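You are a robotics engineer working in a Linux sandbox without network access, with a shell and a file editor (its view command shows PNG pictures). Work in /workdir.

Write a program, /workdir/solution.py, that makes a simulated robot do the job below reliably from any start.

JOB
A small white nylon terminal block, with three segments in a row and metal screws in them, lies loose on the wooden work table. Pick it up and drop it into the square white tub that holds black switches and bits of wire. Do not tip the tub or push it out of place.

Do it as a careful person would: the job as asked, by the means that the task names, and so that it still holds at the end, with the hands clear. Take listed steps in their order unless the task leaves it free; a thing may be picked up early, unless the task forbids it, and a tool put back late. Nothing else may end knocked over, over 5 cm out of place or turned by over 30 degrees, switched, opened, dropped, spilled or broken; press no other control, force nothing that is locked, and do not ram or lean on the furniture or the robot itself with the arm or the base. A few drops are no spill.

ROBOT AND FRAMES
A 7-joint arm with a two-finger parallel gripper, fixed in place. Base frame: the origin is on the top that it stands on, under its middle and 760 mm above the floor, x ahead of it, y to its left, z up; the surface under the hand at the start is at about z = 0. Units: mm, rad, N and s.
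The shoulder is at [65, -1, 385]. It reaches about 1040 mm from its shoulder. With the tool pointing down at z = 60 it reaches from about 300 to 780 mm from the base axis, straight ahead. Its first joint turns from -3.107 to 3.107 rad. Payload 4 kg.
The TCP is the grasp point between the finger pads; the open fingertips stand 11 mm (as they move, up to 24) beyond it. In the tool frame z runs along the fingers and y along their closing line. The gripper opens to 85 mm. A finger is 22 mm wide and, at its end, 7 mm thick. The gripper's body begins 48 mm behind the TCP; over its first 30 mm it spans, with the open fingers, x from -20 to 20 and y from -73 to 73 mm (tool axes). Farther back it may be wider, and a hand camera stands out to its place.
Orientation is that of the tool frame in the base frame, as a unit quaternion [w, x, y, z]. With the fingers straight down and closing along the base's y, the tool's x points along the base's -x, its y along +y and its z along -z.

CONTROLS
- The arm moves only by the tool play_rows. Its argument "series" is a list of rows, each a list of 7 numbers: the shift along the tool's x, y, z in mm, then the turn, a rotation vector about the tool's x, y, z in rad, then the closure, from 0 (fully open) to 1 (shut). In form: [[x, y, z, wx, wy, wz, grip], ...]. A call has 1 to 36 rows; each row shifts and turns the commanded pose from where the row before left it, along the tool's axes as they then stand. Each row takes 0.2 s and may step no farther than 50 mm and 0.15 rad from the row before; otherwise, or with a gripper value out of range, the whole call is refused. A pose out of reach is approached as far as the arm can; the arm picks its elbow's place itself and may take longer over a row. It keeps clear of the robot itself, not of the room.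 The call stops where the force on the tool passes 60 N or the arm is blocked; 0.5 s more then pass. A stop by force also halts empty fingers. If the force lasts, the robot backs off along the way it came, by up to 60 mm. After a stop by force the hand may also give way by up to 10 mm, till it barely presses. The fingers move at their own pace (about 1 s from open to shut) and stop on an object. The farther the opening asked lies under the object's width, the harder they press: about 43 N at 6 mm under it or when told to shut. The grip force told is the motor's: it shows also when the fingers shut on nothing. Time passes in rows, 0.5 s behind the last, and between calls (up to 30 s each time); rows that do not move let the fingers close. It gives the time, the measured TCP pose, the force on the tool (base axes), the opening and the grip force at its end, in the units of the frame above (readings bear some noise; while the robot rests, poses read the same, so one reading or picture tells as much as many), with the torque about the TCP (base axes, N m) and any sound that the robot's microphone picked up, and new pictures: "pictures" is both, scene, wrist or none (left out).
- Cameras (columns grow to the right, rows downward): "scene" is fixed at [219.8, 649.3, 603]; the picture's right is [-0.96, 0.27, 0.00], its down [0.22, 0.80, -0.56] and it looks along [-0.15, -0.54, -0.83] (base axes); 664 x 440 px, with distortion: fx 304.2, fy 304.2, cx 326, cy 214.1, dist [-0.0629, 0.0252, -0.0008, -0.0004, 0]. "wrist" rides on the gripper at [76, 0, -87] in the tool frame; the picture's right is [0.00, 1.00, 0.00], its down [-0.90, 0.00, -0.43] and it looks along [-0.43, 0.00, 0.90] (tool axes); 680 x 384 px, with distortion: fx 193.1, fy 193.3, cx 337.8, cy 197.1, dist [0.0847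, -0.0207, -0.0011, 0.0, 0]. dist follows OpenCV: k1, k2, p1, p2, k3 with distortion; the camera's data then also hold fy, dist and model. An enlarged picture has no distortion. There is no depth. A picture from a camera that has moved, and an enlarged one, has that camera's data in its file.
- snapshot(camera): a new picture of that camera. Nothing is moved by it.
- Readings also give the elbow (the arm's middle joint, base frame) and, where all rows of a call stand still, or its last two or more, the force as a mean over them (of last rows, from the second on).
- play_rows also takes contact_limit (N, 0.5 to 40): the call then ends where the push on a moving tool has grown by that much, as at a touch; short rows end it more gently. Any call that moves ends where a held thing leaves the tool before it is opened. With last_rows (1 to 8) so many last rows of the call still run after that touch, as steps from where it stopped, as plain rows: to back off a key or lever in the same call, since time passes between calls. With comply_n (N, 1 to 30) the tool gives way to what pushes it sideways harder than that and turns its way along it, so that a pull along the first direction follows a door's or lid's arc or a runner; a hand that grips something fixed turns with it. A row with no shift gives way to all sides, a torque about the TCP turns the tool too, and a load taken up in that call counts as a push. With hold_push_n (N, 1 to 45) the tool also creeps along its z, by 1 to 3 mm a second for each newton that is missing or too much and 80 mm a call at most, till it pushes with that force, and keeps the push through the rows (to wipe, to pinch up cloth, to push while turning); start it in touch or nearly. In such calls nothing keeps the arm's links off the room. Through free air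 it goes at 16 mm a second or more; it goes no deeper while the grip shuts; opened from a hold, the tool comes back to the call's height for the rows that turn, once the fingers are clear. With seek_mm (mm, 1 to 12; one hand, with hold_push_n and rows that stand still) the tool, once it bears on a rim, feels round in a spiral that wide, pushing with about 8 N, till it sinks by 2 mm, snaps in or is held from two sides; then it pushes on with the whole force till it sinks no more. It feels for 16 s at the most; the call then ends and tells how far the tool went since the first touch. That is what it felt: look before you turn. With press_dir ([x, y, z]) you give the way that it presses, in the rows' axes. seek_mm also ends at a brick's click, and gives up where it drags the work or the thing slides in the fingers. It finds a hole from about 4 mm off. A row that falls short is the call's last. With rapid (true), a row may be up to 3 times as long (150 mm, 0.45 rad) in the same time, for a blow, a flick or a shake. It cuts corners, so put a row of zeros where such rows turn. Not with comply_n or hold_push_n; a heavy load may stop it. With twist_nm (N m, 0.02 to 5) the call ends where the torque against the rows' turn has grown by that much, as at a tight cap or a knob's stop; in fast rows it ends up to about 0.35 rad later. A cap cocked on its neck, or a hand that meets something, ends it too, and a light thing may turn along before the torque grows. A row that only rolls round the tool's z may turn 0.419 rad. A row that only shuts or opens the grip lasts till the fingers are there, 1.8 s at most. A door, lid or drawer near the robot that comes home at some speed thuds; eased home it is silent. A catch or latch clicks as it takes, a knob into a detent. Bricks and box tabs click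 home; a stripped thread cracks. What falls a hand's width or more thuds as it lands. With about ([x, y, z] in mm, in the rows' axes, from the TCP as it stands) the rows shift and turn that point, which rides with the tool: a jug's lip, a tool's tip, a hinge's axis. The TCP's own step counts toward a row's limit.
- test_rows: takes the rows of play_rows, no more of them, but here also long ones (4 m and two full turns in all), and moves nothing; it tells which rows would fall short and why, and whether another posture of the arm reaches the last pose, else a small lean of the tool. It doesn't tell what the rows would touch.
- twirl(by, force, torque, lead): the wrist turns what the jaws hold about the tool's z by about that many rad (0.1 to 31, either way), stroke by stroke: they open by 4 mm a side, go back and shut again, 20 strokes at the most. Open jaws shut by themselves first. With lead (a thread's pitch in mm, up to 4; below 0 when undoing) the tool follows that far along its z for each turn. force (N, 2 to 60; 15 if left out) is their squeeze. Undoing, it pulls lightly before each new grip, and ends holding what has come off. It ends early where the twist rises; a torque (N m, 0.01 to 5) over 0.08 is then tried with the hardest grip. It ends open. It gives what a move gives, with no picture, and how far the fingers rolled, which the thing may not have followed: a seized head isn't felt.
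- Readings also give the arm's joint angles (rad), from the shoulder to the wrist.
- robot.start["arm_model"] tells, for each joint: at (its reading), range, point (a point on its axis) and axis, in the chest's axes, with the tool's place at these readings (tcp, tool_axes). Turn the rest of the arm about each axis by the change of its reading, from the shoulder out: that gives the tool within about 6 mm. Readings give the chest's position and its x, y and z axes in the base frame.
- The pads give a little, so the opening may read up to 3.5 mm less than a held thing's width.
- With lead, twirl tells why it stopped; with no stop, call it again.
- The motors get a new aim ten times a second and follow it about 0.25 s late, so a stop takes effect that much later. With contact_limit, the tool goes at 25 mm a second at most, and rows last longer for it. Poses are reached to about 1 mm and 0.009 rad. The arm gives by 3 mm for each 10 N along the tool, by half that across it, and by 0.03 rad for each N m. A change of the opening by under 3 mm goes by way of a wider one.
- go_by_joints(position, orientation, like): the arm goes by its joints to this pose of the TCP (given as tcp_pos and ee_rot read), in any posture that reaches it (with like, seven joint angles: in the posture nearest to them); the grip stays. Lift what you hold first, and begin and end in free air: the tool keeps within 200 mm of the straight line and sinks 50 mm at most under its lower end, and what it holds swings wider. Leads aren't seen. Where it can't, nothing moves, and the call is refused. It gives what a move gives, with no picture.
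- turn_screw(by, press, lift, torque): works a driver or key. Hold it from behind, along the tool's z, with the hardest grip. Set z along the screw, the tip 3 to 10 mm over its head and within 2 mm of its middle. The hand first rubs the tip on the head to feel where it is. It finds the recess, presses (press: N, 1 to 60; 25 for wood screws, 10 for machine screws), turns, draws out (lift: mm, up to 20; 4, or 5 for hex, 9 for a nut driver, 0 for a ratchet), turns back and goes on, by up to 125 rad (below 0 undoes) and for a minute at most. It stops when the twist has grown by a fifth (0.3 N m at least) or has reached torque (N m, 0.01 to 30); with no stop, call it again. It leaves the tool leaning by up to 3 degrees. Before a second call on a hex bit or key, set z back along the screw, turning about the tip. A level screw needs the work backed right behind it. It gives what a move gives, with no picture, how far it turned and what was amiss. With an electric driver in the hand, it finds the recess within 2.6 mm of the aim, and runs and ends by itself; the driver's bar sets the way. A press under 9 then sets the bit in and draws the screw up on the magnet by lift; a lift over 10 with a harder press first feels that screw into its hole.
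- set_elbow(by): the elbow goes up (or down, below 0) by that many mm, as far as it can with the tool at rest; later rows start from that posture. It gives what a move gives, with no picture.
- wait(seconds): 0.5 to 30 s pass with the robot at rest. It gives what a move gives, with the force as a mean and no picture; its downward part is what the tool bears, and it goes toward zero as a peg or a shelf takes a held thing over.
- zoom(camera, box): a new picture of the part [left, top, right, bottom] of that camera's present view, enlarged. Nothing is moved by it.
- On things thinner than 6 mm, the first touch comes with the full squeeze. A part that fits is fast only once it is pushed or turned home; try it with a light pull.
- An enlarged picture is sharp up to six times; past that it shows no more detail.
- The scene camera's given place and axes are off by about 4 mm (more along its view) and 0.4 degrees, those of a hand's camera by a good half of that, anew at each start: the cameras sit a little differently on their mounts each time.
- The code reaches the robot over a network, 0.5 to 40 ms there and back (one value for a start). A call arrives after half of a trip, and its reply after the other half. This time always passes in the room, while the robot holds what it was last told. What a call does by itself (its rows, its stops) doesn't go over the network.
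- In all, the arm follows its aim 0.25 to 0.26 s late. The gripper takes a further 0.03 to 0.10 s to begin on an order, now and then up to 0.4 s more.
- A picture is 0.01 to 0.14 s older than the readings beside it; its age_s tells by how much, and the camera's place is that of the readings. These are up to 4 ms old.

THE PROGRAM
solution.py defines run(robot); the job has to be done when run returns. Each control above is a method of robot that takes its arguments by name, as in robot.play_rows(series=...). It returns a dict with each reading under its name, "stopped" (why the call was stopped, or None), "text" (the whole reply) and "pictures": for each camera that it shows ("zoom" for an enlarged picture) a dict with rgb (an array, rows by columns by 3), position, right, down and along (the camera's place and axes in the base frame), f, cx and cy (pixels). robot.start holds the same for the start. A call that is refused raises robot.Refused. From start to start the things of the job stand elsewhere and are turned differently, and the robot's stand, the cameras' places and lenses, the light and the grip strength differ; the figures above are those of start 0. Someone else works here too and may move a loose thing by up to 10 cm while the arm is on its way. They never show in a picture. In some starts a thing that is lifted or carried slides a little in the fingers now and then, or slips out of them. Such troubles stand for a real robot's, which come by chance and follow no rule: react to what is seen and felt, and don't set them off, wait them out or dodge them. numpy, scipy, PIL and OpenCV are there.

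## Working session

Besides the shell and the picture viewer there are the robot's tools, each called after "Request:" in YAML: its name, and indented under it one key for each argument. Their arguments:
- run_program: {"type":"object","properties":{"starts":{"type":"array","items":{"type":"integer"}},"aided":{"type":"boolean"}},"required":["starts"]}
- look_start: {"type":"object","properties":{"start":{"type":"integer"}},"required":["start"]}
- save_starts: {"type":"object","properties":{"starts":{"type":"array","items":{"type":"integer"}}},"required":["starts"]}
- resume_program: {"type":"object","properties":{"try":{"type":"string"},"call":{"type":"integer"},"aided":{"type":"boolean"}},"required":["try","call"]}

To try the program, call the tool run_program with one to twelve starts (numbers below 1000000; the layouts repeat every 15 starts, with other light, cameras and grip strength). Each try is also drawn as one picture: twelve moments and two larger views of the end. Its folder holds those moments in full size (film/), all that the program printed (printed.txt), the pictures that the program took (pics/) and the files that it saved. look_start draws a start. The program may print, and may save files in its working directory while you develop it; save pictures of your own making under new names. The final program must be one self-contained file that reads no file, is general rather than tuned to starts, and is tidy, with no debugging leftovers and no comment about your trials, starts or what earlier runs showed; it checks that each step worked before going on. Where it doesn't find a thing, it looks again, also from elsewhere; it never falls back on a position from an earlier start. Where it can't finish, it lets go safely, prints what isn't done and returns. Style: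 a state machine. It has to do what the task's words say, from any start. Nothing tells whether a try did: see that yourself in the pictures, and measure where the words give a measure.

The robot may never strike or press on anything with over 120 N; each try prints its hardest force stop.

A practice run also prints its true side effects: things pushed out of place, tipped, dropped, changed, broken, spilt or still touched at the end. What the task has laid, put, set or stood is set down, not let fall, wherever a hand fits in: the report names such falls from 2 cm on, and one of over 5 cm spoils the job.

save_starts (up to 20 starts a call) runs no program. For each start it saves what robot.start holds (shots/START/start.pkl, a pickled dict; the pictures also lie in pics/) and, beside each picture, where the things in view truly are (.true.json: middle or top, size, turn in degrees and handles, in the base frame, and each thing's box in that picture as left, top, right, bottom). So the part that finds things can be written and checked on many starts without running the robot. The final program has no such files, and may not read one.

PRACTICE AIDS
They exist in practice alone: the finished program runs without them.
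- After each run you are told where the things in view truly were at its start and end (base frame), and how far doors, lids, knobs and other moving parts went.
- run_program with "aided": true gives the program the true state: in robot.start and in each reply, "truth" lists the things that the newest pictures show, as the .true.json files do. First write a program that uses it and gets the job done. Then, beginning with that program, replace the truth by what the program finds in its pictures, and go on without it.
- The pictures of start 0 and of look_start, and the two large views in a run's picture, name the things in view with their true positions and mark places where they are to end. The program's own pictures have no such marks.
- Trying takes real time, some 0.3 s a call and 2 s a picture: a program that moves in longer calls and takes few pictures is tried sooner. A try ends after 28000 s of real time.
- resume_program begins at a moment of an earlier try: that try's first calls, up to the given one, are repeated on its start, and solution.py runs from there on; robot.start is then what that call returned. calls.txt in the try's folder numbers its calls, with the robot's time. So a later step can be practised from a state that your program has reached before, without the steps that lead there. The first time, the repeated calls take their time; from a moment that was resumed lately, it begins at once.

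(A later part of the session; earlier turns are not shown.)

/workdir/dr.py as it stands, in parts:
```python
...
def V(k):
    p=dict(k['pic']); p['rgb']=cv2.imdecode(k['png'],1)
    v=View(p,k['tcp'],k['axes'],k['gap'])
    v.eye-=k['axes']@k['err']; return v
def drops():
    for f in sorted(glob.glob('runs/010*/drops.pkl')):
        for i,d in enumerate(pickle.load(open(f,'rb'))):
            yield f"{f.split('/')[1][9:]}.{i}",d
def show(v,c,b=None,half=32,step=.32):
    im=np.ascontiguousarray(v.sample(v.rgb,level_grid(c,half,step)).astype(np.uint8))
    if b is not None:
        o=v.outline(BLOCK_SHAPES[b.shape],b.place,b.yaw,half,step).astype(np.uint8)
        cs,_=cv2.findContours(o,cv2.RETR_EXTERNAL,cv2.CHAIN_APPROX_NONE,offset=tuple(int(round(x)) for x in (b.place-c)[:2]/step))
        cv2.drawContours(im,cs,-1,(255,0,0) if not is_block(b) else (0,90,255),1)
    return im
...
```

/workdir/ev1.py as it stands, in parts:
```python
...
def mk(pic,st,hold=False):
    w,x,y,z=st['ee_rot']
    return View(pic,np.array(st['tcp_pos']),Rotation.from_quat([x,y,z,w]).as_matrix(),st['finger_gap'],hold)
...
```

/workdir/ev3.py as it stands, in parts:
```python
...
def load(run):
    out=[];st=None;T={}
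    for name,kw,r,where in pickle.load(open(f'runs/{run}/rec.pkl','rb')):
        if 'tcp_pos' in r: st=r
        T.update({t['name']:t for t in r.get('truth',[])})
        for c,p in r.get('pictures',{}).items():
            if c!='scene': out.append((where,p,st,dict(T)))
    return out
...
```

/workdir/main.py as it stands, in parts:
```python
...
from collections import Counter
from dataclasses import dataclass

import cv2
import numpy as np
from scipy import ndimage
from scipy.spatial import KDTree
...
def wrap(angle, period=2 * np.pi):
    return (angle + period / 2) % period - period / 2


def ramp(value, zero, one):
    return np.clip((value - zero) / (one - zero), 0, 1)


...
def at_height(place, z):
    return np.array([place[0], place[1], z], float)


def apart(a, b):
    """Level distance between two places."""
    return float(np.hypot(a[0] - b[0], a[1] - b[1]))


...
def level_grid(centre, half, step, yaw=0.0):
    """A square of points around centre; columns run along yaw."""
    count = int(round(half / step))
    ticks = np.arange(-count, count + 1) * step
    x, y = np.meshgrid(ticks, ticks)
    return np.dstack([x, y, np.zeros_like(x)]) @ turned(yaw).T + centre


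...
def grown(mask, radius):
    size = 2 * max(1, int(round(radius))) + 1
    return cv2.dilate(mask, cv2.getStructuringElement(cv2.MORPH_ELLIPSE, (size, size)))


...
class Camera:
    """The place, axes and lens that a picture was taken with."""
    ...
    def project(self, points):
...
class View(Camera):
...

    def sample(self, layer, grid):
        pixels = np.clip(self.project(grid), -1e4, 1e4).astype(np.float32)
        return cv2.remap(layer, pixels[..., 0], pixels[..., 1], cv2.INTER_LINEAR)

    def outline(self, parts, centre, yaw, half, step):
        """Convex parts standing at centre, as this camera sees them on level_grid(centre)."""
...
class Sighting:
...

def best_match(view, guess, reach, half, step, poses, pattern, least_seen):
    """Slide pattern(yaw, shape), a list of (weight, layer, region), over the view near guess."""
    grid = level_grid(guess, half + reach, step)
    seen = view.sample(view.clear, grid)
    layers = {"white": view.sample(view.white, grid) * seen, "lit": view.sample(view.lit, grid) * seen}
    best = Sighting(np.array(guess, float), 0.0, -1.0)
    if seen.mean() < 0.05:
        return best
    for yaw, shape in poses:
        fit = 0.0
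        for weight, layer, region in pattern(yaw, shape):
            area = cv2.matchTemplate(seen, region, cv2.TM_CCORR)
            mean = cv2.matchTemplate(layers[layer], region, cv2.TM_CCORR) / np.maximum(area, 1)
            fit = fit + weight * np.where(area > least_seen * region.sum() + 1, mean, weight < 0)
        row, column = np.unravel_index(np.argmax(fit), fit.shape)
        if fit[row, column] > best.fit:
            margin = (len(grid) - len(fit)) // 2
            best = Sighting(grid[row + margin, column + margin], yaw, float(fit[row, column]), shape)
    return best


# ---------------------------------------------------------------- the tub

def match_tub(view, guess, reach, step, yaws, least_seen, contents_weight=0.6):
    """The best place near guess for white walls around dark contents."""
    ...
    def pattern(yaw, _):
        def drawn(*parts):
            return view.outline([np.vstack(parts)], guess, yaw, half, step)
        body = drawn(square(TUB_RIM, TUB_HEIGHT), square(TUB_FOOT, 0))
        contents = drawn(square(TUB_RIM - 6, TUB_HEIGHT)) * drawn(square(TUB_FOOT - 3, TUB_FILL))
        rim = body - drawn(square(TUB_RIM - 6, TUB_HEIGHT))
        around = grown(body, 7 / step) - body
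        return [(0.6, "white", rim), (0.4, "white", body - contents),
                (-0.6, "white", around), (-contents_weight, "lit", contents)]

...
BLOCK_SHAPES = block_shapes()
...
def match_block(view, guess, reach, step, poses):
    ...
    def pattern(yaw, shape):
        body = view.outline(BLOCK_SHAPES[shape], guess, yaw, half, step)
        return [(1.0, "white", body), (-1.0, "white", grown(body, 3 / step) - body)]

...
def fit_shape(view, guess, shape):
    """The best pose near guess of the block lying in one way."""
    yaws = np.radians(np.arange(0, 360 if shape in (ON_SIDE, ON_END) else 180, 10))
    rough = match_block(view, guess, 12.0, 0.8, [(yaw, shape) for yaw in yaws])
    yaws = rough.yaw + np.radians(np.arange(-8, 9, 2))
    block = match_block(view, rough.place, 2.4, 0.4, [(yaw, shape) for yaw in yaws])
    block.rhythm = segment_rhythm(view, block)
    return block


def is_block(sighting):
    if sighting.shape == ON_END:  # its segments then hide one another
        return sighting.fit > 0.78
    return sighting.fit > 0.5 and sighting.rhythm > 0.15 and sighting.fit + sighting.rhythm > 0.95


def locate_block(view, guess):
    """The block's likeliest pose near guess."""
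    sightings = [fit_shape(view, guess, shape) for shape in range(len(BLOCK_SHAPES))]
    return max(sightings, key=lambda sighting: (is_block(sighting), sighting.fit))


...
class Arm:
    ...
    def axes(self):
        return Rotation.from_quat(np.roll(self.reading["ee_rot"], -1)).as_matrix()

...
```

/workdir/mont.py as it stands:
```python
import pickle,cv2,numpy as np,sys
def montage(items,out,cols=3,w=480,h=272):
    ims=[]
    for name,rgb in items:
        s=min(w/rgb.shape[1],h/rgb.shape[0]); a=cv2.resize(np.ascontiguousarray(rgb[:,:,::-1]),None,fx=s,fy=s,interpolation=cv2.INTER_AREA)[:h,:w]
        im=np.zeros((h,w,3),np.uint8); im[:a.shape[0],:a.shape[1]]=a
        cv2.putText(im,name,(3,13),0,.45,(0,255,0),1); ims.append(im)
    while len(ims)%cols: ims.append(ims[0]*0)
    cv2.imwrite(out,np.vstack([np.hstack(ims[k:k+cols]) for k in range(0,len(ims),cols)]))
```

```bash
cd /workdir; python3 - <<'E'
import re
for r in ('012_start34','012_start40'):
    print(r)
    for m in re.finditer(r'S\(\[\s*(-?\d+)\.\s+(-?\d+)\.\] (-?\d+)d s(\d) f(-?[\d.]+) r(-?[\d.]+)\)',open(f'runs/{r}/log.txt').read()):
        x,y,d,s,f,rr=m.groups(); f=float(f); rr=float(rr)
        ok=(f>.78) if s=='3' else (f>.5 and rr>.15 and f+rr>.95)
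        if ok and not (f<.75 and rr==0): print(' ',m.group(0),end='')
    print()
E
python3 - <<'E'
import sys; sys.path.insert(0,'/workdir')
import os; os.chdir('/workdir')
from ev3 import *
it=[]
for run,ps in (('012_start34',[(296,434),(547,190),(359,606)]),('012_start40',[(285,383)])):
    L=load(run)
    for pt in ps:
        n=0
        for w,p,st,T in L:
            if 'look_closely' not in w or st['time']<(110 if run.endswith('34') else 185): continue
            c=Camera(p); px=c.project(np.array([*pt,8.]))
            if np.all(np.abs(px/c.size-.5)<.2):
                it.append((f"{run[-2:]} t{st['time']:.0f} {w[13:24]}",p['rgb'])); n+=1
                if n>=(8 if pt in((296,434),(285,383)) else 2): break
montage(it,'pics/a.png',5,280,240)
E
```

```text
012_start34
  S([361. 517.] 8d s0 f0.92 r0.49)  S([359. 517.] 10d s0 f0.92 r0.68)  S([361. 518.] 10d s0 f0.92 r0.86)  S([360. 517.] 10d s0 f0.93 r0.87)  S([559. 196.] 96d s2 f0.56 r0.42)  S([293. 440.] 24d s2 f0.52 r0.90)  S([349. 619.] 56d s2 f0.55 r0.44)  S([349. 619.] 50d s2 f0.55 r0.52)  S([349. 619.] 52d s2 f0.55 r0.45)  S([349. 619.] 52d s2 f0.55 r0.51)  S([350. 618.] 52d s2 f0.55 r0.49)  S([349. 618.] 50d s2 f0.55 r0.42)  S([349. 618.] 52d s2 f0.55 r0.49)
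012_start40
  S([391. 510.] 144d s0 f0.94 r0.45)  S([389. 510.] 144d s0 f0.92 r0.37)  S([388. 505.] 144d s0 f0.93 r0.66)  S([386. 508.] 142d s0 f0.92 r0.63)  S([272. 448.] 144d s2 f0.60 r0.66)  S([271. 448.] 140d s2 f0.60 r0.70)  S([289. 376.] 96d s0 f0.53 r1.24)  S([288. 376.] 92d s0 f0.51 r0.85)  S([288. 376.] 94d s0 f0.51 r1.09)  S([288. 376.] 92d s0 f0.51 r0.83)  S([288. 376.] 94d s0 f0.51 r1.10)  S([288. 376.] 92d s0 f0.52 r0.87)  S([288. 376.] 94d s0 f0.51 r1.11)  S([287. 376.] 94d s0 f0.51 r1.11)
```

View /workdir/pics/a.png

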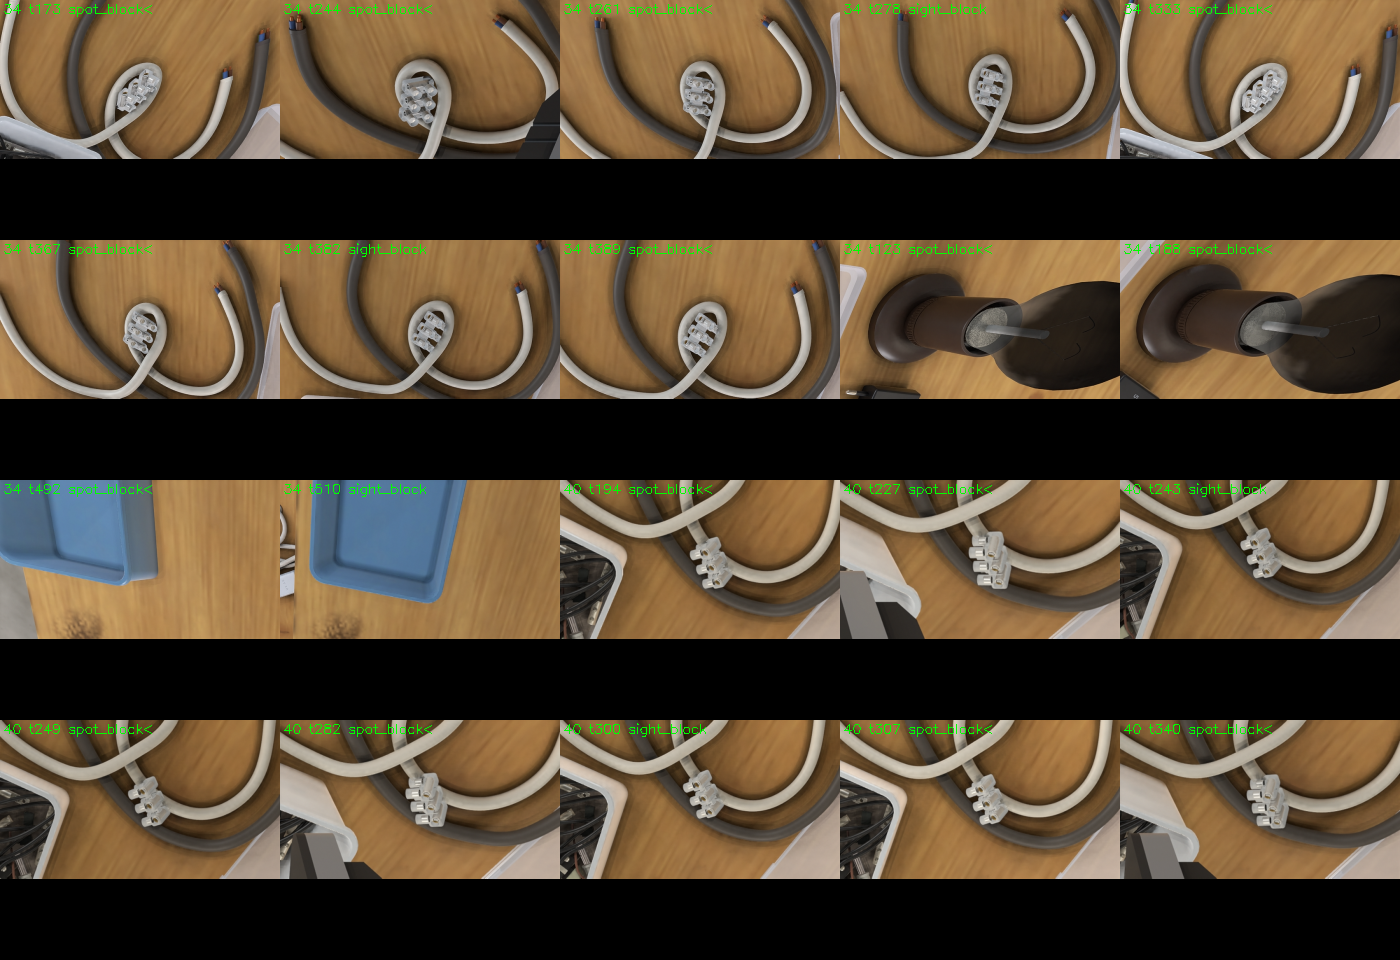

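```bash
cd /workdir; cat ev1.py | head -30; cat dr.py | head -30; ls runs | cut -c1-3 | uniq -c; du -sh runs/012_start34/rec.pkl runs/010_start32/*.pkl; cat > prof.py <<'E'
from ev3 import *
import cProfile
L=load('011_start1'); w,p,st,T=[e for e in L if 'sight_block' in e[0]][0]
v=mk(p,st); g=at_height(T[B]['centre'],7.5)
t=time.time(); print(locate_block(v,g),time.time()-t)
cv2.setNumThreads(1)
t=time.time(); print(locate_block(v,g),time.time()-t)
cProfile.run('locate_block(v,g)',sort='tottime')
E
python3 prof.py | head -20
```

```text
import pickle,glob,json,time,sys
from main import *
B='three-way nylon terminal strip';U='white parts tub'
def mk(pic,st,hold=False):
    w,x,y,z=st['ee_rot']
    return View(pic,np.array(st['tcp_pos']),Rotation.from_quat([x,y,z,w]).as_matrix(),st['finger_gap'],hold)
def logs():
    for f in sorted(glob.glob('runs/00[34]*/log.pkl')):
        seen=set()
        for tag,r,st,T in pickle.load(open(f,'rb')):
            if tag in seen and '003' in f: continue
            seen.add(tag)
            yield f.split('/')[1],tag,list(r['pictures'].values())[0],st,T
if __name__=='__main__':
  rows={}
  for name,tag,pic,st,T in logs():
    if tag in('survey_b','b150z','b80z','tumble250z','tumble130z'):
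        v=mk(pic,st); c=np.array(T[B]['centre']); t=time.time()
        s=locate_block(v,at_height(c+[4,-3,0],7.5))
        rows.setdefault(name,[]).append(f"{np.round(s.place-c,1)[:2]} {np.degrees(wrap(s.yaw-np.radians(T[B]['yaw']),np.pi)):.0f}d f{s.fit:.2f} r{s.rhythm:.2f} s{s.shape}")
  for k,v in rows.items(): print(k,' | '.join(v))
  print(time.time()-t)
  rows={}
  for name,tag,pic,st,T in logs():
    if tag in('tub','tubz','over','in','end'):
        v=mk(pic,st,tag in('over','in')); c=np.array(T[U]['centre']); t=time.time()
        s=locate_tub(v,c+[14,-13,0],least_seen=.25 if tag in('over','in') else .7)
        rows.setdefault(name,[]).append(f"{tag} {np.round(s.place-c)[:2]} {np.degrees(wrap(s.yaw-np.radians(T[U]['yaw']),np.pi/2)):.0f}d f{s.fit:.2f}")
  for k,v in rows.items(): print(k,' | '.join(v))
  print(time.time()-t)
import pickle,glob,sys
from main import *
from mont import montage
def V(k):
    p=dict(k['pic']); p['rgb']=cv2.imdecode(k['png'],1)
    v=View(p,k['tcp'],k['axes'],k['gap'])
    v.eye-=k['axes']@k['err']; return v
def drops():
    for f in sorted(glob.glob('runs/010*/drops.pkl')):
        for i,d in enumerate(pickle.load(open(f,'rb'))):
            yield f"{f.split('/')[1][9:]}.{i}",d
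def show(v,c,b=None,half=32,step=.32):
    im=np.ascontiguousarray(v.sample(v.rgb,level_grid(c,half,step)).astype(np.uint8))
    if b is not None:
        o=v.outline(BLOCK_SHAPES[b.shape],b.place,b.yaw,half,step).astype(np.uint8)
        cs,_=cv2.findContours(o,cv2.RETR_EXTERNAL,cv2.CHAIN_APPROX_NONE,offset=tuple(int(round(x)) for x in (b.place-c)[:2]/step))
        cv2.drawContours(im,cs,-1,(255,0,0) if not is_block(b) else (0,90,255),1)
    return im
if __name__=='__main__':
    ims=[]
    for n,d in drops():
        v=V(d['close']); c=at_height(d['T']['centre'],7.5); b=locate_block(v,d['guess'])
        ims.append((f"{n} {b.fit:.2f} {b.rhythm:.2f} s{b.shape} e{apart(b.place,c):.0f}",show(v,c,b)))
    montage(ims,'pics/a.png',9,200,200)
      1 002
     12 003
      1 004
      3 005
      6 006
      6 007
      8 008
      6 009
      6 010
      6 011
      6 012
215M	runs/012_start34/rec.pkl
25M	runs/010_start32/drops.pkl
Sighting(place=array([319.8, 582.2,   7.5]), yaw=np.float64(1.9547687622336491), fit=0.9129564762115479, shape=0, rhythm=0.35434216260910034) 4.259681463241577
Sighting(place=array([319.8, 582.2,   7.5]), yaw=np.float64(1.9547687622336491), fit=0.9129564762115479, shape=0, rhythm=0.35434216260910034) 4.887684106826782
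         34059 function calls in 5.344 seconds

   Ordered by: internal time

   ncalls  tottime  percall  cumtime  percall filename:lineno(function)
      576    4.764    0.008    4.764    0.008 {matchTemplate}
       36    0.094    0.003    0.098    0.003 main.py:119(project)
      144    0.093    0.001    0.227    0.002 main.py:175(outline)
        8    0.059    0.007    5.232    0.654 main.py:195(best_match)
      144    0.053    0.000    0.053    0.000 {dilate}
     1440    0.027    0.000    0.098    0.000 main.py:96(fill_hull)
       36    0.024    0.001    0.024    0.001 {remap}
       20    0.023    0.001    0.036    0.002 main.py:88(level_grid)
     1460    0.020    0.000    0.034    0.000 main.py:51(turned)
       24    0.019    0.001    0.019    0.001 {GaussianBlur}
     1476    0.016    0.000    0.016    0.000 _methods.py:98(_clip)
      632    0.016    0.000    0.016    0.000 {method 'reduce' of 'numpy.ufunc' objects}
     1548    0.014    0.000    0.014    0.000 {built-in method numpy.array}
```

```bash
cd /workdir; cp main.py main_v3.py; python3 - <<'E'
s=open('main.py').read()
a=s.index('def best_match'); b=s.index('# ---------------------------------------------------------------- the tub')
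s=s[:a]+'''def best_match(view, guess, reach, half, step, poses, pattern, least_seen):
    """Slide pattern(yaw, shape), a list of (weight, layer, region), over the view near guess."""
    margin, count = int(round(half / step)), int(round(reach / step))
    grid = level_grid(guess, (margin + count) * step, step)
    seen = view.sample(view.clear, grid)
    if seen.mean() < 0.05:
        return Sighting(np.array(guess, float), 0.0, -1.0)

    def sums(layer, regions):
        return np.tensordot(sliding_window_view(layer, regions.shape[:2]), regions)

    fit = 0.0
    for terms in zip(*(pattern(*pose) for pose in poses)):
        weight, layer, _ = terms[0]
        regions = np.dstack([region for _, _, region in terms])
        area = sums(seen, regions)
        mean = sums(view.sample(layer, grid) * seen, regions) / np.maximum(area, 1)
        fit = fit + weight * np.where(area > least_seen * regions.sum((0, 1)) + 1, mean, weight < 0)
    row, column, best = np.unravel_index(np.argmax(fit), fit.shape)
    yaw, shape = poses[best]
    return Sighting(grid[row + margin, column + margin], yaw, float(fit.max()), shape)


'''+s[b:]
s=s.replace('from scipy import ndimage','from numpy.lib.stride_tricks import sliding_window_view\nfrom scipy import ndimage')
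s=s.replace('"white", ','view.white, ').replace('"lit", ','view.lit, ')
open('main.py','w').write(s)
E
python3 prof.py | head -16; cat > mkset.py <<'E'
# compact set of enlarged block-search views: (name, picture(png), state, guess, truth)
from ev3 import *
out=[]
for f in sorted(glob.glob('runs/0*/rec.pkl')):
    run=f.split('/')[1]
    if run[:3] not in('006','007','009','011','012'): continue
    seen=set()
    for w,p,st,T in load(run):
        if not w.startswith('look_closely') and run[:3]!='006': continue
        kind='spot' if 'spot_block' in w or run[:3]=='006' else 'sight' if 'sight_block' in w else None
        if kind is None or B not in T or 'dist' in p and np.any(p['dist']): continue
        c=Camera(p); ray=c.axes[2]+((c.size/2-c.centre)/c.focal)@c.axes[:2]
        g=c.eye+ray*(7.5-c.eye[2])/ray[2]
        key=(tuple(np.round(g[:2]/25)),tuple(np.round(c.eye/60)))
        if key in seen: continue
        seen.add(key)
        q={k:v for k,v in p.items() if k!='rgb'}
        out.append(dict(name=run[1:3]+'_'+run[9:],kind=kind,pic=q,png=cv2.imencode('.jpg',p['rgb'],[1,97])[1],st={k:st[k] for k in('tcp_pos','ee_rot','finger_gap')},guess=g,T=T[B]))
pickle.dump(out,open('set.pkl','wb'))
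print(len(out),sum(apart(o['guess'],o['T']['centre'])<20 for o in out))
E
time python3 mkset.py; ls -la set.pkl
```

```text
Sighting(place=array([319.8, 582.2,   7.5]), yaw=np.float64(1.9547687622336491), fit=0.9129565358161926, shape=0, rhythm=0.35434216260910034) 0.8837902545928955
Sighting(place=array([319.8, 582.2,   7.5]), yaw=np.float64(1.9547687622336491), fit=0.9129565358161926, shape=0, rhythm=0.35434216260910034) 0.6746776103973389
         33930 function calls in 1.366 seconds

   Ordered by: internal time

   ncalls  tottime  percall  cumtime  percall filename:lineno(function)
       32    0.318    0.010    0.489    0.015 numeric.py:1002(tensordot)
       36    0.174    0.005    0.181    0.005 main.py:120(project)
      136    0.170    0.001    0.170    0.001 {method 'reshape' of 'numpy.ndarray' objects}
      144    0.119    0.001    0.296    0.002 main.py:176(outline)
      144    0.104    0.001    0.104    0.001 {dilate}
       20    0.072    0.004    0.090    0.004 main.py:89(level_grid)
       36    0.042    0.001    0.042    0.001 {remap}
     1440    0.030    0.000    0.030    0.000 {fillConvexPoly}
     1440    0.025    0.000    0.025    0.000 {convexHull}
396 156
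-rw-r--r-- 1 agent agent 26496108 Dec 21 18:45 set.pkl
real	0m11.964s
user	0m2.749s
sys	0m4.542s
```

```bash
cd /workdir; cat > ts.py <<'E'
from ev3 import *
from dr import V,drops,show
def dataset():
    out=[]
    for o in pickle.load(open('set.pkl','rb')):
        p=dict(o['pic']); p['rgb']=cv2.imdecode(o['png'],1)
        d=apart(o['guess'],o['T']['centre'])
        if 20<=d<45: continue
        out.append((o['name']+o['kind'][:2],(lambda p=p,o=o:mk(p,o['st'])),o['guess'],o['T'] if d<20 else None))
    for n,d in drops():
        if d['T']['centre'][2]<0: continue
        out.append(('d'+n,(lambda d=d:V(d['close'])),d['guess'],d['T']))
    return out
def err(b,T): return apart(b.place,T['centre'])
if __name__=='__main__':
    R=[]
    for n,f,g,T in dataset():
        v=f(); S=[fit_shape(v,g,k) for k in range(4)]; R.append(S)
    pickle.dump(R,open('base.pkl','wb'))
E
time python3 ts.py
```

```text
real	4m45.560s
user	8m34.422s
sys	0m7.265s
```

```bash
cd /workdir; cat > t2.py <<'E'
from ts import *
D=dataset(); R=pickle.load(open('base.pkl','rb'))
best=[max(S,key=lambda s:(is_block(s),s.fit)) for S in R]
P=[i for i,d in enumerate(D) if d[3]]; N=[i for i,d in enumerate(D) if not d[3]]
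def busy(v):
    k=v.focal[0]/v.eye[2]
    g=cv2.GaussianBlur(np.log(v.grey+20),(0,0),0.5*k)
    gy,gx=np.gradient(g); gx*=k; gy*=k
    xx,xy,yy=(cv2.GaussianBlur(a,(0,0),2.0*k) for a in (gx*gx,gx*gy,gy*gy))
    return np.sqrt(np.maximum((xx+yy)/2-np.hypot((xx-yy)/2,xy),0)).astype(np.float32)
if __name__=='__main__':
    print(len(P),len(N),'missed',[(D[i][0],round(best[i].fit,2),round(err(best[i],D[i][3]))) for i in P if not is_block(best[i])])
    print('off',[(D[i][0],round(best[i].fit,2),round(err(best[i],D[i][3]))) for i in P if is_block(best[i]) and err(best[i],D[i][3])>8])
    print('false',[(D[i][0],round(best[i].fit,2),np.round(best[i].place[:2]).tolist()) for i in N if is_block(best[i])])
    hp=sorted(P,key=lambda i:best[i].fit)[:30:2]+P[::40][:5]; hn=sorted(N,key=lambda i:-is_block(best[i])-best[i].fit-.3*best[i].rhythm)[:20]
    ims=[]
    for i in hp+hn:
        v=D[i][1](); c=best[i].place; b=v.sample(busy(v),level_grid(c,32,.46))
        ims.append((f'{D[i][0]} {best[i].fit:.2f}',show(v,c,best[i],step=.46)))
        ims.append(('',cv2.applyColorMap(np.uint8(np.clip(b/0.08,0,1)*255),cv2.COLORMAP_INFERNO)[:,:,::-1]))
    montage(ims,'pics/a.png',10,141,141)
E
python3 t2.py
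```

```text
210 236 missed [('06_28sp', 0.53, 9), ('12_34sp', 0.47, 15), ('12_34sp', 0.5, 17), ('12_34sp', 0.5, 8), ('12_34si', 0.41, 10), ('12_34sp', 0.47, 15), ('12_34sp', 0.4, 12), ('12_40sp', 0.44, 13), ('12_40si', 0.46, 11), ('12_40sp', 0.45, 12), ('d34.7', 0.47, 8), ('d45.6', 0.51, 1), ('d45.7', 0.51, 1), ('d45.8', 0.51, 3)]
off [('12_34sp', 0.52, 10), ('12_40sp', 0.53, 8)]
false [('12_34sp', 0.56, [558.0, 197.0]), ('12_34sp', 0.51, [344.0, 622.0]), ('12_34sp', 0.55, [348.0, 619.0])]
```

View /workdir/pics/a.png

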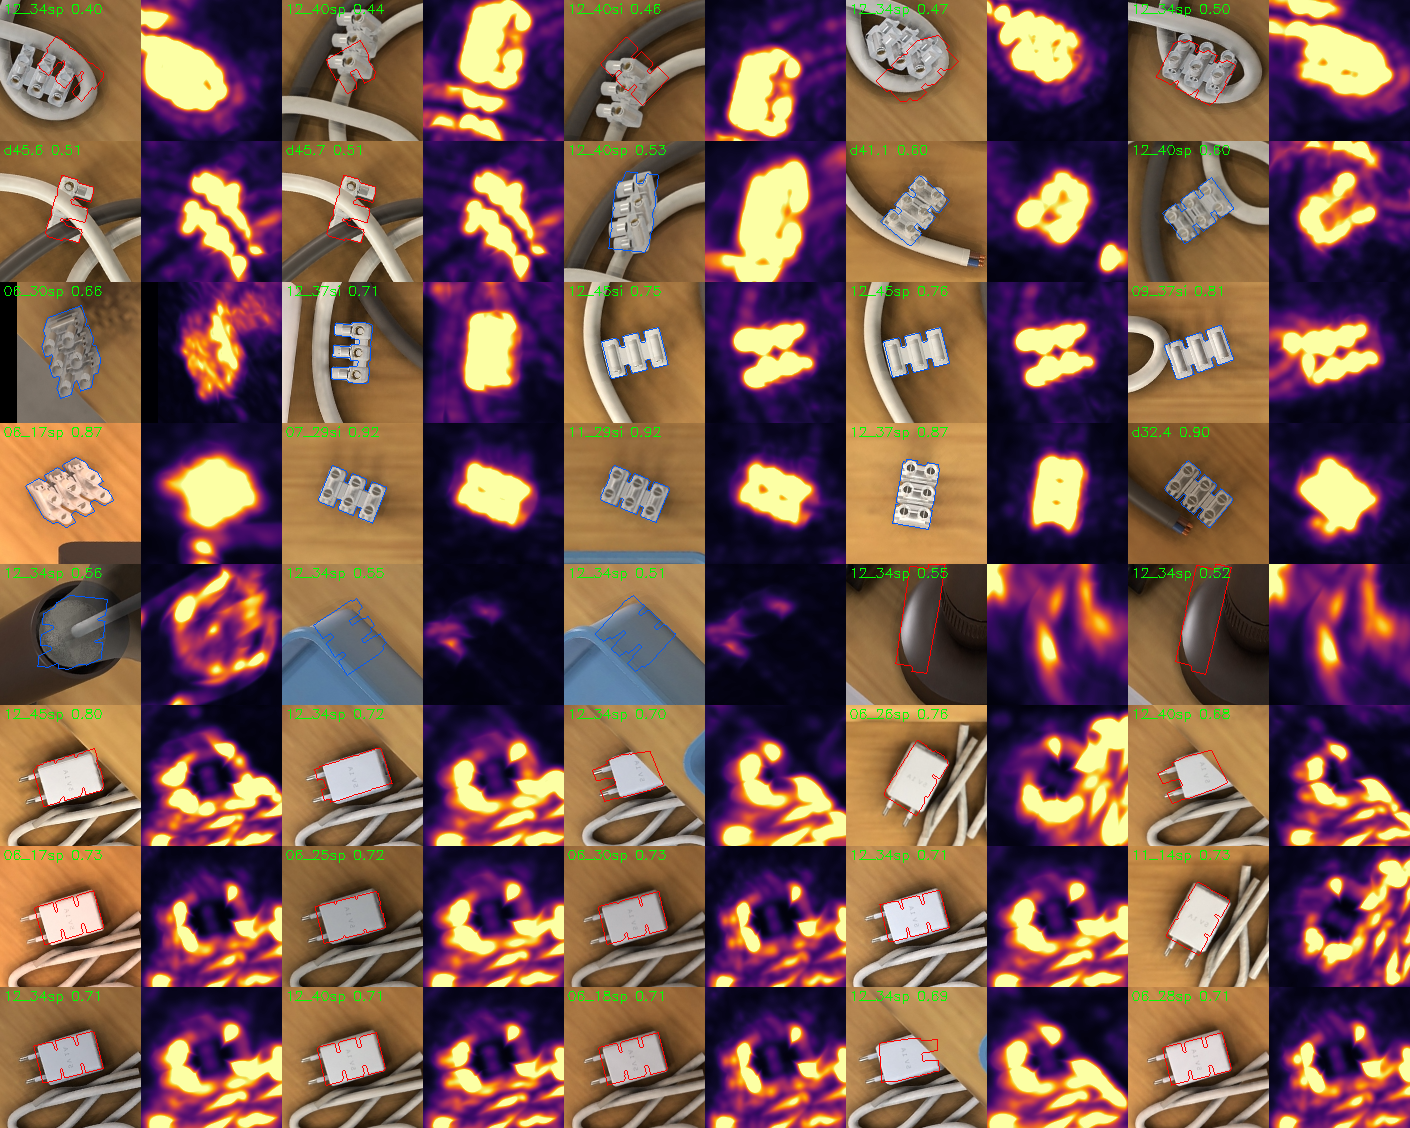

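```bash
cd /workdir; cat > t3.py <<'E'
from ts import *
import main
D=dataset()
def texture(v,place,s0=.5,s1=1.6,lo=.02,hi=.05):
    k=np.sqrt(abs(np.linalg.det(v.project(place+np.eye(3)[:2])-v.project(place))))
    g=cv2.GaussianBlur(np.log(v.grey+20),(0,0),s0*k)
    gy,gx=np.gradient(g*k)
    xx,xy,yy=(cv2.GaussianBlur(a,(0,0),s1*k) for a in (gx*gx,gx*gy,gy*gy))
    return ramp(np.sqrt(np.maximum((xx+yy)/2-np.hypot((xx-yy)/2,xy),0)),lo,hi).astype(np.float32)
def mb(view,guess,reach,step,poses,W=(.5,.5)):
    half=27.
    def pattern(yaw,shape):
        body=view.outline(BLOCK_SHAPES[shape],guess,yaw,half,step); near=grown(body,3/step)
        return [t for t in [(W[0],view.white,body),(-W[0],view.white,near-body),(W[1],view.busy,body),(-W[1],view.busy,grown(body,6/step)-near)] if t[0]]
    return best_match(view,guess,reach,half,step,poses,pattern,.5)
main.match_block=mb
if __name__=='__main__':
    R=[]
    k=int(sys.argv[1])
    for n,f,g,T in D[k::2]:
        v=f(); v.busy=texture(v,g); S=[fit_shape(v,g,k) for k in range(4)]
        for s in S:
            s.w=mb(v,s.place,0,.4,[(s.yaw,s.shape)],(1,0)).fit; s.b=2*s.fit-s.w
        R.append(S)
    pickle.dump(R,open(f'new{sys.argv[1]}.pkl','wb'))
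E
export OMP_NUM_THREADS=1 OPENBLAS_NUM_THREADS=1; time (python3 t3.py 0 & python3 t3.py 1; wait)
```

```text
real	3m47.172s
user	7m19.525s
sys	0m10.631s
```

```bash
cd /workdir; cat > t4.py <<'E'
from ts import *
D=dataset(); R0=pickle.load(open('base.pkl','rb')); R=[None]*len(D)
for k in (0,1): R[k::2]=pickle.load(open(f'new{k}.pkl','rb'))
old=[max(S,key=lambda s:(is_block(s),s.fit)) for S in R0]
best=[max(S,key=lambda s:s.fit) for S in R]
P=[i for i,d in enumerate(D) if d[3]]; N=[i for i,d in enumerate(D) if not d[3]]
def ye(b,T): return abs(np.degrees(wrap(b.yaw-np.radians(T['yaw']),np.pi)))
F=lambda i:f"{D[i][0]} f{best[i].fit:.2f} w{best[i].w:.2f} b{best[i].b:.2f} r{best[i].rhythm:.2f} s{best[i].shape}"
if __name__=='__main__':
    print('pos'); [print(F(i),f"e{err(best[i],D[i][3]):.0f} y{ye(best[i],D[i][3]):.0f} tilt{D[i][3].get('tilt')}") for i in sorted(P,key=lambda i:best[i].fit)[:24]]
    print('neg'); [print(F(i),np.round(best[i].place[:2])) for i in sorted(N,key=lambda i:-best[i].fit)[:12]]
    G=[i for i in P if old[i].fit>.8 and old[i].shape<3]
    for nm,b in(('old',old),('new',best)): print(nm,np.percentile([err(b[i],D[i][3]) for i in G],[50,90,100]).round(1),np.percentile([ye(b[i],D[i][3]) for i in G],[50,90,100]).round(1))
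    print('shift',np.percentile([apart(old[i].place,best[i].place) for i in G],[50,90,100]),'shape changes',[(D[i][0],old[i].shape,best[i].shape,D[i][3].get('tilt')) for i in P if old[i].shape!=best[i].shape])
    hp=sorted(P,key=lambda i:best[i].fit)[:30]; hn=sorted(N,key=lambda i:-best[i].fit)[:10]
    montage([(f'{D[i][0]} {best[i].fit:.2f}',show(D[i][1](),best[i].place,best[i],step=.46)) for i in hp+hn],'pics/a.png',10,141,141)
E
python3 t4.py
```

```text
pos
12_34sp f0.38 w0.28 b0.47 r0.83 s2 e5 y3 tilt46
12_34si f0.38 w0.28 b0.48 r0.81 s2 e5 y3 tilt46
12_34sp f0.48 w0.49 b0.46 r0.91 s2 e8 y5 tilt46
12_34sp f0.48 w0.44 b0.52 r-0.06 s2 e11 y37 tilt46
12_34sp f0.49 w0.44 b0.53 r-0.12 s0 e13 y39 tilt46
d34.7 f0.50 w0.42 b0.57 r0.29 s0 e7 y83 tilt26
12_40sp f0.50 w0.36 b0.64 r0.31 s2 e7 y85 tilt119
12_40si f0.50 w0.43 b0.57 r0.00 s0 e10 y63 tilt119
12_40sp f0.50 w0.36 b0.63 r0.24 s2 e6 y85 tilt119
12_34sp f0.52 w0.37 b0.67 r1.15 s1 e6 y1 tilt46
12_34sp f0.53 w0.36 b0.70 r0.73 s2 e7 y11 tilt46
d45.7 f0.56 w0.44 b0.68 r0.24 s2 e1 y2 tilt98
d45.8 f0.56 w0.44 b0.69 r0.18 s2 e1 y2 tilt98
d45.6 f0.56 w0.44 b0.68 r0.23 s2 e1 y2 tilt98
d34.3 f0.59 w0.66 b0.52 r0.75 s2 e1 y1 tilt161
12_40sp f0.60 w0.53 b0.66 r1.24 s0 e8 y5 tilt119
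06_28sp f0.64 w0.54 b0.73 r0.42 s2 e4 y10 tilt0
12_40sp f0.65 w0.57 b0.73 r0.66 s2 e3 y2 tilt18
12_40si f0.65 w0.57 b0.73 r0.74 s2 e3 y0 tilt18
12_45si f0.67 w0.73 b0.60 r1.03 s2 e2 y0 tilt180
d34.4 f0.68 w0.63 b0.72 r0.83 s2 e1 y4 tilt102
12_45sp f0.68 w0.75 b0.61 r1.01 s2 e2 y0 tilt180
12_37si f0.69 w0.70 b0.68 r1.30 s1 e2 y0 tilt90
09_37si f0.69 w0.79 b0.60 r0.94 s2 e2 y1 tilt180
neg
06_28sp f0.51 w0.61 b0.40 r-0.30 s3 [137. 325.]
06_17sp f0.49 w0.59 b0.40 r-0.24 s3 [135. 325.]
06_18sp f0.49 w0.58 b0.39 r-0.23 s3 [136. 325.]
12_34sp f0.47 w0.40 b0.55 r0.29 s1 [125. 684.]
06_30sp f0.47 w0.28 b0.67 r-0.00 s3 [315. 379.]
12_40sp f0.47 w0.39 b0.54 r0.26 s1 [135. 666.]
12_34sp f0.47 w0.30 b0.63 r0.41 s1 [196. 626.]
12_34sp f0.46 w0.39 b0.53 r0.29 s1 [130. 676.]
06_28sp f0.46 w0.25 b0.68 r-0.00 s3 [282. 414.]
12_40sp f0.46 w0.42 b0.49 r0.18 s0 [233. 661.]
12_40sp f0.45 w0.42 b0.48 r0.18 s0 [233. 662.]
06_17sp f0.45 w0.22 b0.69 r-0.00 s3 [279. 414.]
old [1.8 3.7 5.1] [1. 1. 2.]
new [1.8 3.8 5. ] [1. 1. 4.]
shift [0.         0.89442719 1.64924225] shape changes [('06_26sp', 0, 2, 0), ('06_28sp', 0, 2, 0), ('06_28sp', 3, 2, 0), ('07_16si', 0, 2, 0), ('07_16si', 0, 2, 0), ('07_25si', 0, 2, 0), ('07_26sp', 0, 2, 0), ('07_26si', 0, 2, 0), ('07_26si', 0, 2, 0), ('07_29si', 0, 2, 0), ('07_29si', 0, 2, 0), ('07_29si', 0, 2, 0), ('07_29si', 0, 2, 0), ('09_37sp', 0, 2, 180), ('09_37si', 0, 2, 180), ('09_39sp', 0, 2, 0), ('09_39si', 0, 2, 0), ('09_39sp', 0, 2, 0), ('09_39si', 0, 2, 0), ('11_14si', 0, 2, 0), ('11_14si', 0, 2, 0), ('11_29si', 0, 2, 0), ('11_29si', 0, 2, 0), ('11_29si', 0, 2, 0), ('12_32sp', 0, 2, 0), ('12_34si', 0, 2, 0), ('12_34si', 0, 2, 0), ('12_34sp', 1, 0, 46), ('12_34sp', 3, 2, 46), ('12_34si', 3, 2, 46), ('12_34sp', 1, 2, 46), ('12_34sp', 0, 1, 46), ('12_34sp', 1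, 2, 46), ('12_40sp', 3, 2, 119), ('12_40sp', 0, 2, 119), ('12_41sp', 0, 2, 0), ('12_41si', 0, 2, 0), ('12_41si', 0, 2, 0), ('12_45sp', 0, 2, 180), ('12_45si', 0, 2, 180), ('d32.4', 0, 2, 0), ('d32.5', 0, 2, 0), ('d32.7', 0, 2, 0), ('d34.0', 0, 2, 0), ('d34.4', 1, 2, 102), ('d34.5', 1, 2, 98), ('d34.6', 0, 2, 0), ('d34.7', 2, 0, 26), ('d37.0', 0, 2, 180), ('d37.2', 0, 2, 0), ('d40.2', 1, 2, 98), ('d40.3', 0, 2, 0), ('d40.4', 0, 2, 0), ('d41.4', 0, 2, 180), ('d41.8', 0, 2, 180), ('d45.1', 0, 2, 13), ('d45.6', 1, 2, 98), ('d45.7', 1, 2, 98), ('d45.8', 3, 2, 98)]
```

View /workdir/pics/a.png

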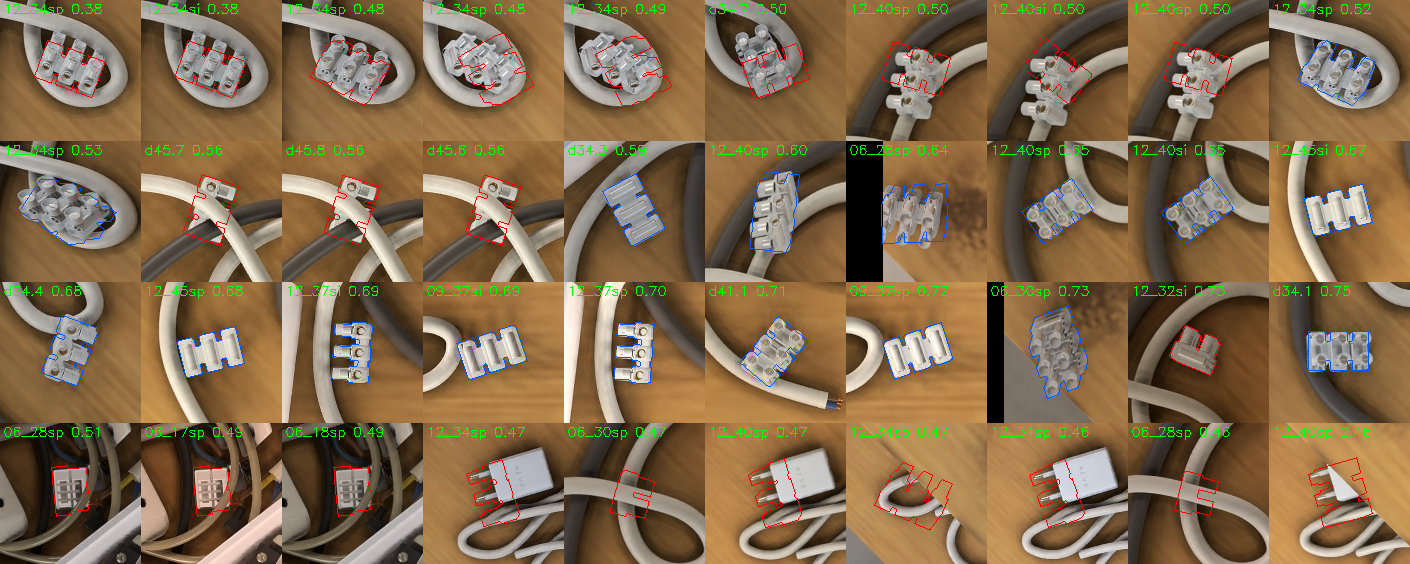

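```bash
cd /workdir; python3 - <<'E'
import pickle,numpy as np
S=pickle.load(open('set.pkl','rb'))
for o in S[100:106]: print({k:np.round(v,2).tolist() for k,v in o['pic'].items() if k in('along','f','cx','cy','position')})
E
python3 - <<'E'
s=open('/workdir/main.py').read()
def rep(a,b):
    global s
    assert s.count(a)==1,(a,s.count(a)); s=s.replace(a,b)
rep('from dataclasses import dataclass\n','from dataclasses import dataclass\nfrom functools import cached_property\n')
rep('''    def sample(self, layer, grid):''','''    @cached_property
    def intricate(self):
        """Where fine edges run in more than one direction: on the block, but not along a cable."""
        ray = self.axes[2] + ((self.size / 2 - self.centre) / self.focal) @ self.axes[:2]
        scale = self.focal[0] * -ray[2] / self.eye[2]  # pixels per mm on the table
        dy, dx = np.gradient(cv2.GaussianBlur(np.log(self.grey + 20), (0, 0), 0.5 * scale))
        xx, xy, yy = (cv2.GaussianBlur(term, (0, 0), 1.6 * scale) for term in (dx * dx, dx * dy, dy * dy))
        weaker = np.maximum((xx + yy) / 2 - np.hypot((xx - yy) / 2, xy), 0)
        return ramp(scale * np.sqrt(weaker), 0.02, 0.05).astype(np.float32)

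    def sample(self, layer, grid):''')
rep('''        return [(1.0, view.white, body), (-1.0, view.white, grown(body, 3 / step) - body)]''',
'''        near, far = grown(body, 3 / step), grown(body, 6 / step)
        return [(0.5, view.white, body), (-0.5, view.white, near - body),
                (0.5, view.intricate, body), (-0.5, view.intricate, far - near)]''')
rep("rough = match_block(view, guess, 12.0, 0.8, [(yaw, shape) for yaw in yaws])","rough = match_block(view, guess, 18.0, 1.0, [(yaw, shape) for yaw in yaws])")
open('/workdir/main.py','w').write(s)
E
cat > t3.py <<'E'
from ts import *
D=dataset(); R=[]
for n,f,g,T in D[int(sys.argv[1])::2]:
    v=f(); S=[fit_shape(v,g,k) for k in range(4)]
    for s in S: s.w=s.b=0
    R.append(S)
pickle.dump(R,open(f'new{sys.argv[1]}.pkl','wb'))
E
export OMP_NUM_THREADS=1 OPENBLAS_NUM_THREADS=1; time (python3 t3.py 0 & python3 t3.py 1; wait)
cat > t5.py <<'E'
from t4 import *
sc=lambda s: s.fit+(0.1 if s.shape==3 else 0.3*s.rhythm)
best=[max(S,key=sc) for S in R]
F=lambda i:f"{D[i][0]} S{sc(best[i]):.2f} f{best[i].fit:.2f} r{best[i].rhythm:.2f} s{best[i].shape}"
print('pos'); [print(F(i),f"e{err(best[i],D[i][3]):.0f} y{ye(best[i],D[i][3]):.0f} tilt{D[i][3].get('tilt')}") for i in sorted(P,key=lambda i:sc(best[i]))[:16]]
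print('end'); [print(F(i),[(round(s.fit,2),round(s.rhythm,2)) for s in R[i]]) for i in P if D[i][3]['centre'][2]>12.5 and abs(D[i][3]['tilt']-90)<10]
print('neg'); [print(F(i),np.round(best[i].place[:2])) for i in sorted(N,key=lambda i:-sc(best[i]))[:10]]
G=[i for i in P if old[i].fit>.8 and old[i].shape<3]
for nm,b in(('old',old),('new',best)): print(nm,np.percentile([err(b[i],D[i][3]) for i in G],[50,90,100]).round(1),np.percentile([ye(b[i],D[i][3]) for i in G],[50,90,100]).round(1))
hp=sorted(P,key=lambda i:best[i].fit)[:20]; hn=sorted(N,key=lambda i:-sc(best[i]))[:10]
montage([(f'{D[i][0]} {sc(best[i]):.2f}',show(D[i][1](),best[i].place,best[i],step=.46)) for i in hp+hn],'pics/a.png',10,141,141)
E
python3 t5.py
```

```text
{'position': [586.2, 215.5, 366.5], 'along': [0.24, 0.36, -0.9], 'f': 1216.0, 'cx': 226.1, 'cy': 441.7}
{'position': [586.2, 215.5, 366.5], 'along': [0.24, 0.36, -0.9], 'f': 1383.9, 'cx': 814.6, 'cy': 249.8}
{'position': [586.2, 215.5, 366.5], 'along': [0.24, 0.36, -0.9], 'f': 913.9, 'cx': 1143.8, 'cy': 643.8}
{'position': [586.2, 215.5, 366.4], 'along': [0.24, 0.36, -0.9], 'f': 968.8, 'cx': -614.3, 'cy': 910.4}
{'position': [492.9, 27.7, 290.3], 'along': [0.25, 0.35, -0.9], 'f': 1576.6, 'cx': 144.3, 'cy': -274.3}
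{'position': [492.9, 27.7, 290.2], 'along': [0.25, 0.35, -0.9], 'f': 1133.8, 'cx': -42.0, 'cy': 198.6}
pos
12_34sp S0.55 f0.45 r0.33 s3 e8 y77 tilt46
12_40si S0.57 f0.49 r0.24 s2 e6 y85 tilt119
12_40sp S0.57 f0.50 r0.24 s2 e6 y85 tilt119
12_40sp S0.59 f0.50 r0.31 s2 e7 y85 tilt119
d45.8 S0.62 f0.56 r0.22 s0 e1 y4 tilt98
d45.7 S0.63 f0.56 r0.25 s0 e1 y2 tilt98
d45.6 S0.64 f0.56 r0.24 s2 e1 y2 tilt98
12_34si S0.64 f0.38 r0.88 s0 e5 y3 tilt46
12_34sp S0.64 f0.38 r0.88 s0 e4 y3 tilt46
d34.7 S0.72 f0.51 r0.70 s2 e2 y1 tilt26
12_34sp S0.72 f0.51 r0.71 s2 e7 y11 tilt46
12_34sp S0.75 f0.48 r0.91 s2 e8 y5 tilt46
12_34sp S0.78 f0.47 r1.03 s1 e3 y7 tilt46
d34.3 S0.81 f0.59 r0.73 s2 e1 y1 tilt161
12_32si S0.85 f0.75 r0.14 s3 e2 y0 tilt90
12_40sp S0.87 f0.67 r0.66 s2 e3 y2 tilt18
end
12_32sp S0.88 f0.78 r0.01 s3 [(0.53, 0.73), (0.5, 0.86), (0.54, 0.82), (0.78, 0.01)]
12_32si S0.85 f0.75 r0.14 s3 [(0.6, 0.53), (0.58, 0.5), (0.61, 0.45), (0.75, 0.14)]
12_37sp S0.98 f0.88 r-0.18 s3 [(0.6, 0.32), (0.6, 0.37), (0.59, 0.38), (0.88, -0.18)]
12_37si S0.98 f0.88 r-0.37 s3 [(0.65, 0.31), (0.61, 0.25), (0.63, 0.29), (0.88, -0.37)]
d34.2 S0.93 f0.83 r0.04 s3 [(0.67, 0.3), (0.63, 0.27), (0.64, 0.28), (0.83, 0.04)]
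d40.5 S0.93 f0.83 r0.27 s3 [(0.65, 0.37), (0.6, 0.34), (0.63, 0.34), (0.83, 0.27)]
d45.2 S0.90 f0.80 r-0.08 s3 [(0.55, -0.07), (0.53, 0.42), (0.53, 0.0), (0.8, -0.08)]
d45.5 S0.93 f0.83 r-0.03 s3 [(0.56, -0.08), (0.56, 0.03), (0.55, -0.06), (0.83, -0.03)]
neg
06_25sp S0.64 f0.31 r1.11 s1 [488. 214.]
06_28sp S0.62 f0.52 r-0.31 s3 [137. 325.]
06_17sp S0.60 f0.50 r-0.24 s3 [135. 325.]
06_18sp S0.59 f0.49 r-0.23 s3 [136. 325.]
12_34sp S0.57 f0.43 r0.48 s0 [194. 631.]
12_40sp S0.57 f0.47 r-0.12 s3 [251. 684.]
06_28sp S0.56 f0.46 r-0.01 s3 [282. 414.]
12_34sp S0.56 f0.47 r0.28 s1 [125. 684.]
06_18sp S0.55 f0.45 r0.00 s3 [282. 413.]
06_17sp S0.55 f0.45 r-0.00 s3 [279. 414.]
old [1.8 3.7 5.1] [1. 1. 2.]
new [1.8 3.4 5.7] [1. 1. 2.]
real	3m47.443s
user	7m20.937s
sys	0m7.936s
```

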